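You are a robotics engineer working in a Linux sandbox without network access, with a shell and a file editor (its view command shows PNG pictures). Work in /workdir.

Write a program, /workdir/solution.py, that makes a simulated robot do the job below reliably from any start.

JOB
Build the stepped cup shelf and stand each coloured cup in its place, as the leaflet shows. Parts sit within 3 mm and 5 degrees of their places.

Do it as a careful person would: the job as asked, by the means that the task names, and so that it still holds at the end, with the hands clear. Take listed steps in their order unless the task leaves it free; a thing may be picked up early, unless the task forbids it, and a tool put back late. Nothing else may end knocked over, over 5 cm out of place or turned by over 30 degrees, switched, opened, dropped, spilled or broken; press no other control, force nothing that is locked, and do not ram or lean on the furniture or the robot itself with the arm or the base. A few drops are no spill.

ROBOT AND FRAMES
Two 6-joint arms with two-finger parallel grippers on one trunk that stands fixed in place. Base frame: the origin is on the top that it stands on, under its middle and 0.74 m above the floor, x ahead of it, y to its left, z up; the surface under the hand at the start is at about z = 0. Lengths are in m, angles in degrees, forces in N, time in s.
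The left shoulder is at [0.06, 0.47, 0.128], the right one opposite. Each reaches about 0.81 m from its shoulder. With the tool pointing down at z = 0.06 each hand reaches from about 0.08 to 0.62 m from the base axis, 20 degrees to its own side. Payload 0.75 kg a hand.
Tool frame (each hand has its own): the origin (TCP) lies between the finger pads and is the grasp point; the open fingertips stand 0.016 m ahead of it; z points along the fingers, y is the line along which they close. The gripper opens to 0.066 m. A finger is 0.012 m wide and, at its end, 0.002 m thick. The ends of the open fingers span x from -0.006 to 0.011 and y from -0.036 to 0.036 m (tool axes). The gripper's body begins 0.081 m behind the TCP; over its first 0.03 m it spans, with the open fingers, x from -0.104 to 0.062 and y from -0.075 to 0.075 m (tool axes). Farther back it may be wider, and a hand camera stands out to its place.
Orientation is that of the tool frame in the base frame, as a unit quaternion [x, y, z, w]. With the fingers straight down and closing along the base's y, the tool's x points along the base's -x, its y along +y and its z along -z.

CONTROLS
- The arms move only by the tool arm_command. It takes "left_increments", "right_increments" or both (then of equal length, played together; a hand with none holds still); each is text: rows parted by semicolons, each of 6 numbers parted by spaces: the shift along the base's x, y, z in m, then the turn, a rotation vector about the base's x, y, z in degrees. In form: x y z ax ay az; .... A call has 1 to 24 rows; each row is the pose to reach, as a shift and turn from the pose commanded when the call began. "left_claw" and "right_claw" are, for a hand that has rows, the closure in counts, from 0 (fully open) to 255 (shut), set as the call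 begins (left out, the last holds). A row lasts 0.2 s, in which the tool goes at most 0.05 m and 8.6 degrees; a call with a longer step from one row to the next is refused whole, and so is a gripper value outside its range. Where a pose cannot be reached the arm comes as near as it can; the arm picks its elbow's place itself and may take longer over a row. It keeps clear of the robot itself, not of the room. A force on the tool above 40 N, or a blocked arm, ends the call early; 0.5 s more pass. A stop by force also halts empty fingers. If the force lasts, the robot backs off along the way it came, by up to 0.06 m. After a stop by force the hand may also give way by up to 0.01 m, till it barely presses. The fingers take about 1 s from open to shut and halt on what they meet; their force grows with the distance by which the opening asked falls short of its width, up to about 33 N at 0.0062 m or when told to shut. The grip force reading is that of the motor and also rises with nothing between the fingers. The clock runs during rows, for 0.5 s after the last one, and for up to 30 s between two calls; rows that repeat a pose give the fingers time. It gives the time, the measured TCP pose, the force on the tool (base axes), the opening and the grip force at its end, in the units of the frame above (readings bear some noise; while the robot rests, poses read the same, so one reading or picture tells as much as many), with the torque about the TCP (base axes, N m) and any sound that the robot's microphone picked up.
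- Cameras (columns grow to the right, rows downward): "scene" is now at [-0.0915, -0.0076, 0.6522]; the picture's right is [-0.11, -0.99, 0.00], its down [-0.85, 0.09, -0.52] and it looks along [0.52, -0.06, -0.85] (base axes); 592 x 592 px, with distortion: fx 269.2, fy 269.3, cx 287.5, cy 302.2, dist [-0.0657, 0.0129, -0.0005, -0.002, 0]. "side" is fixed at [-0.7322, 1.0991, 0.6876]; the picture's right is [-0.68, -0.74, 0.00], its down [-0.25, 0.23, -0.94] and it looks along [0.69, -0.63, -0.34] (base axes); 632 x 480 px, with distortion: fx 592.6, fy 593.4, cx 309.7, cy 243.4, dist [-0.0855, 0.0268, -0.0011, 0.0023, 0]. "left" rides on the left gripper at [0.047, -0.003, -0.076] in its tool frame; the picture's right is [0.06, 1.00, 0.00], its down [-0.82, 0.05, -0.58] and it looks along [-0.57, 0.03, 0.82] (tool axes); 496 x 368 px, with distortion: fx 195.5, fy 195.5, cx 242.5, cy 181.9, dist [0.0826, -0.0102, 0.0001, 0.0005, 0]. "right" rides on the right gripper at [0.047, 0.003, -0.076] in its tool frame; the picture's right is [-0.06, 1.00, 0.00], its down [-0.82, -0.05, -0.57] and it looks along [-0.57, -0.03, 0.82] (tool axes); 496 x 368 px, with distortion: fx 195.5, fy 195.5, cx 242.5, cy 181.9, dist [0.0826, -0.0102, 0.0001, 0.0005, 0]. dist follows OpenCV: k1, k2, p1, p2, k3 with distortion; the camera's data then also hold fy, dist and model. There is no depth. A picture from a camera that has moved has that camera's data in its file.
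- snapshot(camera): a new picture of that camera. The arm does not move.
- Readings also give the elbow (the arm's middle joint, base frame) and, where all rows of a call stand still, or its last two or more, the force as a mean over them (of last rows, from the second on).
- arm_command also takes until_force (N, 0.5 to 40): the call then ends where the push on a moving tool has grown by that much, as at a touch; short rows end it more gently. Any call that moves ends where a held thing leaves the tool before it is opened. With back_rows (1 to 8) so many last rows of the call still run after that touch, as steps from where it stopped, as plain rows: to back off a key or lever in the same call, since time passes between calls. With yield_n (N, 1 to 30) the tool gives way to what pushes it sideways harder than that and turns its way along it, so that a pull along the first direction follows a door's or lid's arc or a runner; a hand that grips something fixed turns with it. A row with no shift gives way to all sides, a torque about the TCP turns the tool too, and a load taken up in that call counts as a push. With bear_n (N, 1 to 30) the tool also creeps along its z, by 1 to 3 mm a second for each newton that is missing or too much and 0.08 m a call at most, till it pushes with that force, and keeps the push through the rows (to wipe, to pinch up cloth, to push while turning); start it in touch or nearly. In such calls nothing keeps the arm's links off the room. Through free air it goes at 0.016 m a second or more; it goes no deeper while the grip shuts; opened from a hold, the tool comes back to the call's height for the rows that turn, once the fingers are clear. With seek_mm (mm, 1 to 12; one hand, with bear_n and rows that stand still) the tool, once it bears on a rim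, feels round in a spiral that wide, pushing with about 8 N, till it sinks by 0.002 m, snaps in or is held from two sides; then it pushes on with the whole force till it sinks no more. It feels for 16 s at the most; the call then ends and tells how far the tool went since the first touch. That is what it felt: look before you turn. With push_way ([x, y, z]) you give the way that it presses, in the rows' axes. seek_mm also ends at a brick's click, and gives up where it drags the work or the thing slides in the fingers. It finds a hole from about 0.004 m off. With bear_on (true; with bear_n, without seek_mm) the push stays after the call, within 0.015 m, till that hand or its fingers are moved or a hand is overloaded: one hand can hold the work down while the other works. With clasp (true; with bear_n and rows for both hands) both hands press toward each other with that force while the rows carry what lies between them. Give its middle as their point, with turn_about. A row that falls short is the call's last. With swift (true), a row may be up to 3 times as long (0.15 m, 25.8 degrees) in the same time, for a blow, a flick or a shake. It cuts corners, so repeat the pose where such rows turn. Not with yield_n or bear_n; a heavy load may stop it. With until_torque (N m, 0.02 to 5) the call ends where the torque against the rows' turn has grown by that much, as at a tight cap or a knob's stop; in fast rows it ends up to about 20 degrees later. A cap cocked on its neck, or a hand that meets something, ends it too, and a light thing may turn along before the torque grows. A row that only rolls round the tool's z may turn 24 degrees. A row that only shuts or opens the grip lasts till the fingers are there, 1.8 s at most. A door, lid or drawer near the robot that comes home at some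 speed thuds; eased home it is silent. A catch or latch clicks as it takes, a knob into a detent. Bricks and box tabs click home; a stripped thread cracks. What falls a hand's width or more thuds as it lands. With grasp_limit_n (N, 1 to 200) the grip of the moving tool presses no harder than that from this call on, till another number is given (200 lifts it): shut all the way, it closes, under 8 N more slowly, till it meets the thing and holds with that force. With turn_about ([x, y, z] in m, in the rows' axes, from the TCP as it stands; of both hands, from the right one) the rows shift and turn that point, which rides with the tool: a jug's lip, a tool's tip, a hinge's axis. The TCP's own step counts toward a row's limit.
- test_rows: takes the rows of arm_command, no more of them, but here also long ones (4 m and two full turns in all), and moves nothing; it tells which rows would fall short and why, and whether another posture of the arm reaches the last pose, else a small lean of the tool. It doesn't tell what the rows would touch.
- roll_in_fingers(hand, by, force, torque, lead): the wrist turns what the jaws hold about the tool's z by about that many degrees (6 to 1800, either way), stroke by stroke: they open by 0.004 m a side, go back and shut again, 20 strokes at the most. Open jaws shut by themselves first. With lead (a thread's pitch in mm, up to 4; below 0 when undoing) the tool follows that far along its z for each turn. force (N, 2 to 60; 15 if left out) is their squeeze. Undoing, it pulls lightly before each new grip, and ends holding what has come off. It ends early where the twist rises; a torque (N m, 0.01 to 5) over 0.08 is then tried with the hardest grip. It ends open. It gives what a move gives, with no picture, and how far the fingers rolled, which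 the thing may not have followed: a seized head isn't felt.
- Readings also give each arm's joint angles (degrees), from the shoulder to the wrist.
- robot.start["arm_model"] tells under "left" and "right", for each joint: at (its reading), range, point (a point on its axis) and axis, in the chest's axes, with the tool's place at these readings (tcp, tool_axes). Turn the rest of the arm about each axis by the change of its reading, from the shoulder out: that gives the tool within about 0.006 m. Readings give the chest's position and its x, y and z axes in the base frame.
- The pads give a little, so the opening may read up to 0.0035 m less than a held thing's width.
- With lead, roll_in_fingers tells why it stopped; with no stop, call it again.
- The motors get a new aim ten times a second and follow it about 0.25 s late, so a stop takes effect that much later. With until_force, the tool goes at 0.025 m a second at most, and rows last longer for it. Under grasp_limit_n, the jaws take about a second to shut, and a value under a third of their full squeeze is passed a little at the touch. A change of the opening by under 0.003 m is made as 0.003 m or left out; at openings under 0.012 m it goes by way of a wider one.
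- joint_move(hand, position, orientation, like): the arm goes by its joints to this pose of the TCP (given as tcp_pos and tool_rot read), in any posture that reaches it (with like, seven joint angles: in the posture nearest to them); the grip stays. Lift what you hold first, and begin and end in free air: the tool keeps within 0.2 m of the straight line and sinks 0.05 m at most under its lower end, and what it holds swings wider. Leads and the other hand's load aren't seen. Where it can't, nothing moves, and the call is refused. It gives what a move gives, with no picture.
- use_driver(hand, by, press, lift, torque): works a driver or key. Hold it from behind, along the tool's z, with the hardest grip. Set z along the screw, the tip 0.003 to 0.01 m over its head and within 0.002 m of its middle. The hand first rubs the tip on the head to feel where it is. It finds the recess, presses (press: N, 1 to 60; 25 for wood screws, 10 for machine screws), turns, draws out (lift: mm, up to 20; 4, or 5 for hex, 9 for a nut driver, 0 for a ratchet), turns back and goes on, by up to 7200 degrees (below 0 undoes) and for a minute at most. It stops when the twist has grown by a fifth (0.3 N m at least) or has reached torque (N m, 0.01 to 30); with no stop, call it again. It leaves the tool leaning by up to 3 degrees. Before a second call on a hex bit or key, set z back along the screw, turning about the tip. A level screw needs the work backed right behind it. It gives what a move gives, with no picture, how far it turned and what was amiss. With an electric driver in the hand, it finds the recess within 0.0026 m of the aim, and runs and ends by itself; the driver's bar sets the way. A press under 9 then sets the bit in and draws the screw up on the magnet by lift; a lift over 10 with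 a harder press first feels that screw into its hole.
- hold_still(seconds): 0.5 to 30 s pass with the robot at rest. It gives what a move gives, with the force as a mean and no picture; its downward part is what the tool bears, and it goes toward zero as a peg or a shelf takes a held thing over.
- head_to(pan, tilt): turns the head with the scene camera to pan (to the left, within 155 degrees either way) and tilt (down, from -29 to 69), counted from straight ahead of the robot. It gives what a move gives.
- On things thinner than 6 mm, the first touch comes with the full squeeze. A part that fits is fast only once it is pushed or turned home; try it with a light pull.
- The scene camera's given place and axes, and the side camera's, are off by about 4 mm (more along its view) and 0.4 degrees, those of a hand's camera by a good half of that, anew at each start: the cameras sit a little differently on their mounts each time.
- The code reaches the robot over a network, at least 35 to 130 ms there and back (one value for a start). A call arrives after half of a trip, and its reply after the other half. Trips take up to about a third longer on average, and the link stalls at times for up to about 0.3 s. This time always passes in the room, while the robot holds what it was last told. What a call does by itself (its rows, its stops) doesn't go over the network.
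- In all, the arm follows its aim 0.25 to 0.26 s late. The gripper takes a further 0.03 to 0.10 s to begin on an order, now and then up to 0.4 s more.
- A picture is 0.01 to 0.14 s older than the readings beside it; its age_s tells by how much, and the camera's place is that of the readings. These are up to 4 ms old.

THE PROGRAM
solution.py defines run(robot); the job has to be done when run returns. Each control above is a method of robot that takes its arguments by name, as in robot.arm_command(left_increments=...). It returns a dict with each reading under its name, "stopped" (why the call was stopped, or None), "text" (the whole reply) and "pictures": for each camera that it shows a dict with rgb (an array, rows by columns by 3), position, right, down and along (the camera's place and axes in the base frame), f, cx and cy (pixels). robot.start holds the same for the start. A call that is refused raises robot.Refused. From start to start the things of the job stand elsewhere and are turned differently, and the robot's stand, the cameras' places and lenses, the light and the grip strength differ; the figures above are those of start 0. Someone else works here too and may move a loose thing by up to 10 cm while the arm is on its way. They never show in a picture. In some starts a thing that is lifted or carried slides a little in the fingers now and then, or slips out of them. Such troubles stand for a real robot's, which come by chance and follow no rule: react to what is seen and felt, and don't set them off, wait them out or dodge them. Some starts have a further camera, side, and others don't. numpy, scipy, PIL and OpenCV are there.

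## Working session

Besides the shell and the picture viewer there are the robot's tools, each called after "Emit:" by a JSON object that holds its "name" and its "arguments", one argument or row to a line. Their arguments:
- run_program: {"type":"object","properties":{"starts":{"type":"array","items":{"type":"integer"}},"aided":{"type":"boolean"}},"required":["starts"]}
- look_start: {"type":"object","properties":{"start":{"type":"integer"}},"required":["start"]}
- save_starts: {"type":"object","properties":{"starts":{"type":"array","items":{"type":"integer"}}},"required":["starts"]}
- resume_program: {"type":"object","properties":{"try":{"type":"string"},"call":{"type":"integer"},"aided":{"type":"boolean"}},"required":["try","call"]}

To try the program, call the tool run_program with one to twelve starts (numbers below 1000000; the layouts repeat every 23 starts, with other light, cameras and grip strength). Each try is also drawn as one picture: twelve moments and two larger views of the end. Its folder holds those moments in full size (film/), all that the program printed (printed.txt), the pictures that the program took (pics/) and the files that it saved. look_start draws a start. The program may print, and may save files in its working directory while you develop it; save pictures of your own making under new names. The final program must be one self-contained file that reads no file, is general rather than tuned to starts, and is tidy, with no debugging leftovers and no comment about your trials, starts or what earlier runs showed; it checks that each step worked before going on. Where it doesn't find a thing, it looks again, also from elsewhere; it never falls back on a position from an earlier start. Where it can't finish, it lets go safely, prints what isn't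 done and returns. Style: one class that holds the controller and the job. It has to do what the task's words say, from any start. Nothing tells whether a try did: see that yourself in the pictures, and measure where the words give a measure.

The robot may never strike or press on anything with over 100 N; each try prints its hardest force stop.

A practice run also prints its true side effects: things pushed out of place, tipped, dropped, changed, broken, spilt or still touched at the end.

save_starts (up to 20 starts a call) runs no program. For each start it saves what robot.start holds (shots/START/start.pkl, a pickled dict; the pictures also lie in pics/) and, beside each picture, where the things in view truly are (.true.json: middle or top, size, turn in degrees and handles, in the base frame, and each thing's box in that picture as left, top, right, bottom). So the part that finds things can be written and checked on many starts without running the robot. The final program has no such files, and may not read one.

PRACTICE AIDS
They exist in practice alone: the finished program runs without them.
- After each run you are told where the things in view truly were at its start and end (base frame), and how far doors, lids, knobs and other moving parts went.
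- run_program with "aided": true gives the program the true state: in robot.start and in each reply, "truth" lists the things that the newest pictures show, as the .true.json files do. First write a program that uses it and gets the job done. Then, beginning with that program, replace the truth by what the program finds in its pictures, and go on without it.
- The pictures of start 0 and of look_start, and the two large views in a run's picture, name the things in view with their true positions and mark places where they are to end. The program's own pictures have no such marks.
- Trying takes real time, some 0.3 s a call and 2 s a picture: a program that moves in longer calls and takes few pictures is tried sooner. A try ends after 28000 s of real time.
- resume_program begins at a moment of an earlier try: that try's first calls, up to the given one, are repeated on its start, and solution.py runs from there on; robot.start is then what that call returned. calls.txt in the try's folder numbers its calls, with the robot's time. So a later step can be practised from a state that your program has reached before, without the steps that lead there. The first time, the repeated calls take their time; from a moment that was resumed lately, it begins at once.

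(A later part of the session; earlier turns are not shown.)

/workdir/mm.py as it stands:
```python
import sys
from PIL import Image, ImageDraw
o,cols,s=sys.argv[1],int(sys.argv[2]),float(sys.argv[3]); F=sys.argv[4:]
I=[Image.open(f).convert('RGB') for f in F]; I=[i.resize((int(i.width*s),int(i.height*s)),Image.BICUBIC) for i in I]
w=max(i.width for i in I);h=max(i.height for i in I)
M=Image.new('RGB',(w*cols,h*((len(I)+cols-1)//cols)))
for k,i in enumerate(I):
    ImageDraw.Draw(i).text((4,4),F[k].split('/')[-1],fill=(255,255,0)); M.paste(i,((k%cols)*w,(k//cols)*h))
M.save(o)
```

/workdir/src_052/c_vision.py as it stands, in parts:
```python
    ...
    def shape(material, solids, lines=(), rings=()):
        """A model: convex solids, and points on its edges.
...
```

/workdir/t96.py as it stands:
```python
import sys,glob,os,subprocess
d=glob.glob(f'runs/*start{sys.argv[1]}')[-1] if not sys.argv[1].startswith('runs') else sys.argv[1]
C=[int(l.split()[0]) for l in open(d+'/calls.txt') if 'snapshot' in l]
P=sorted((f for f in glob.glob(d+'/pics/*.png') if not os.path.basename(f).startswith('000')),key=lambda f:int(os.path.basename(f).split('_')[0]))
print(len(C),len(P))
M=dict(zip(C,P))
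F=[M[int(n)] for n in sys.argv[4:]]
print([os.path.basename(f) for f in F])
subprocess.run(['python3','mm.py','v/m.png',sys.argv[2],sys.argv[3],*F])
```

View /workdir/v/ends.png

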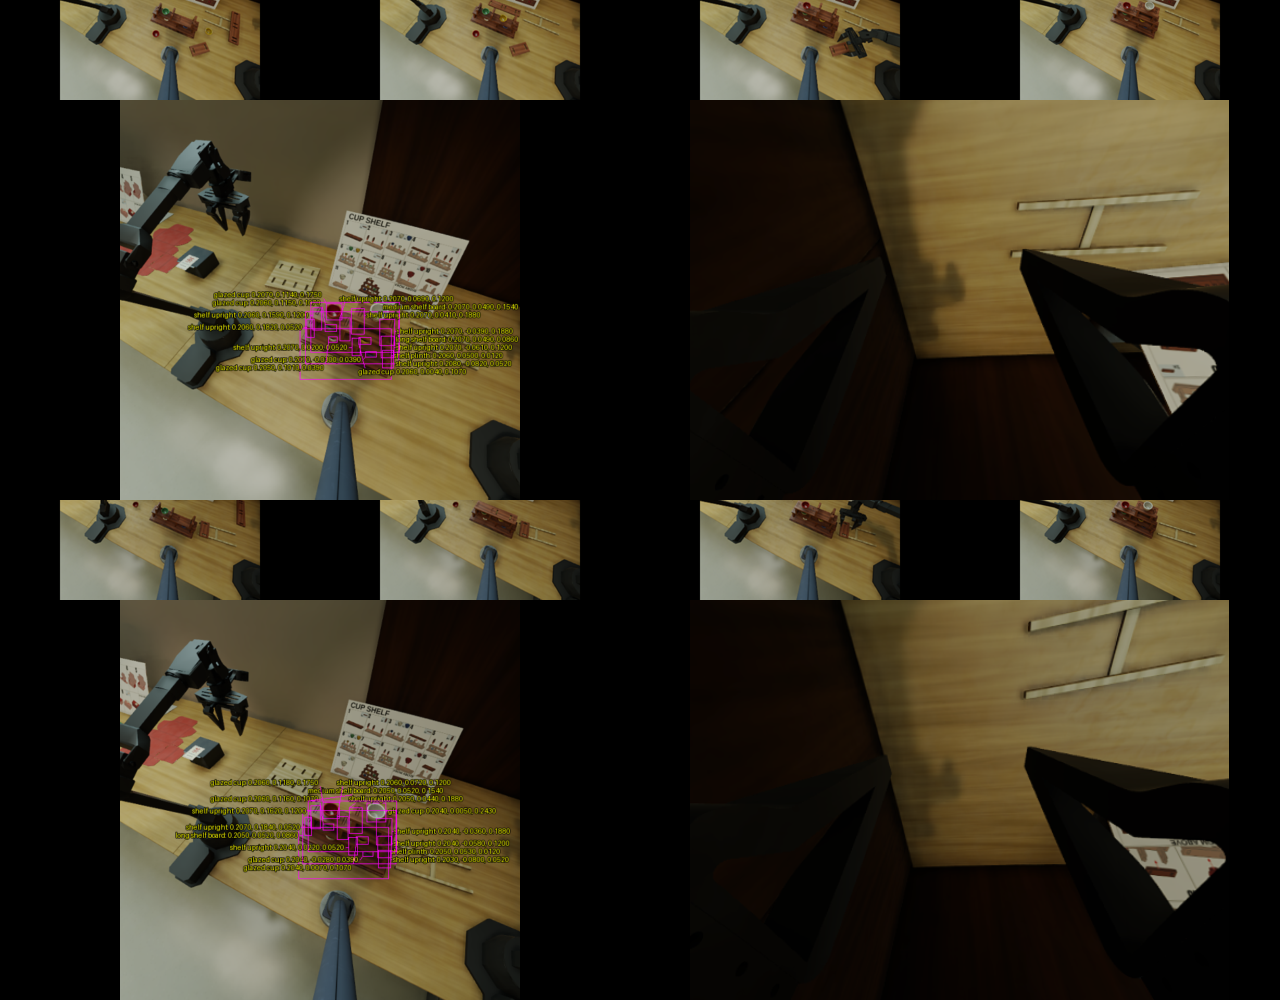

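```bash
cd /workdir && python3 t96.py runs/060_start291 2 0.8 514 530 && python3 - <<'EOF'
import glob,cv2,numpy as np
I=[]
for s in (291,295):
    im=cv2.imread(sorted(glob.glob(f'runs/060_start{s}/film/*.png'))[-1]); h=im.shape[0]; o=(im.shape[1]-h)//2
    im=im[int(.44*h):int(.72*h),o+int(.41*h):o+int(.74*h)]
    im=cv2.resize((255*(im/255.)**.7).astype(np.uint8),(400,340),interpolation=cv2.INTER_CUBIC); cv2.putText(im,str(s),(5,22),0,.7,(255,0,255),2); I.append(im)
a=np.hstack(I); b=cv2.imread('v/m.png'); b=cv2.resize(b,(800,int(b.shape[0]*800/b.shape[1])))
cv2.imwrite('v/ends2.png',np.vstack([a,b]))
EOF
```

```text
125 125
['565_left.png', '582_left.png']
```

View /workdir/v/ends2.png

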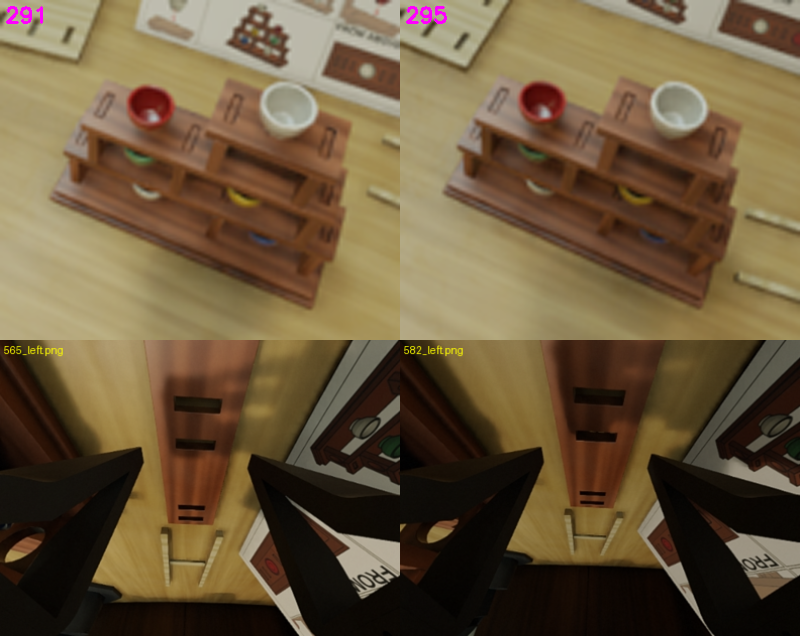

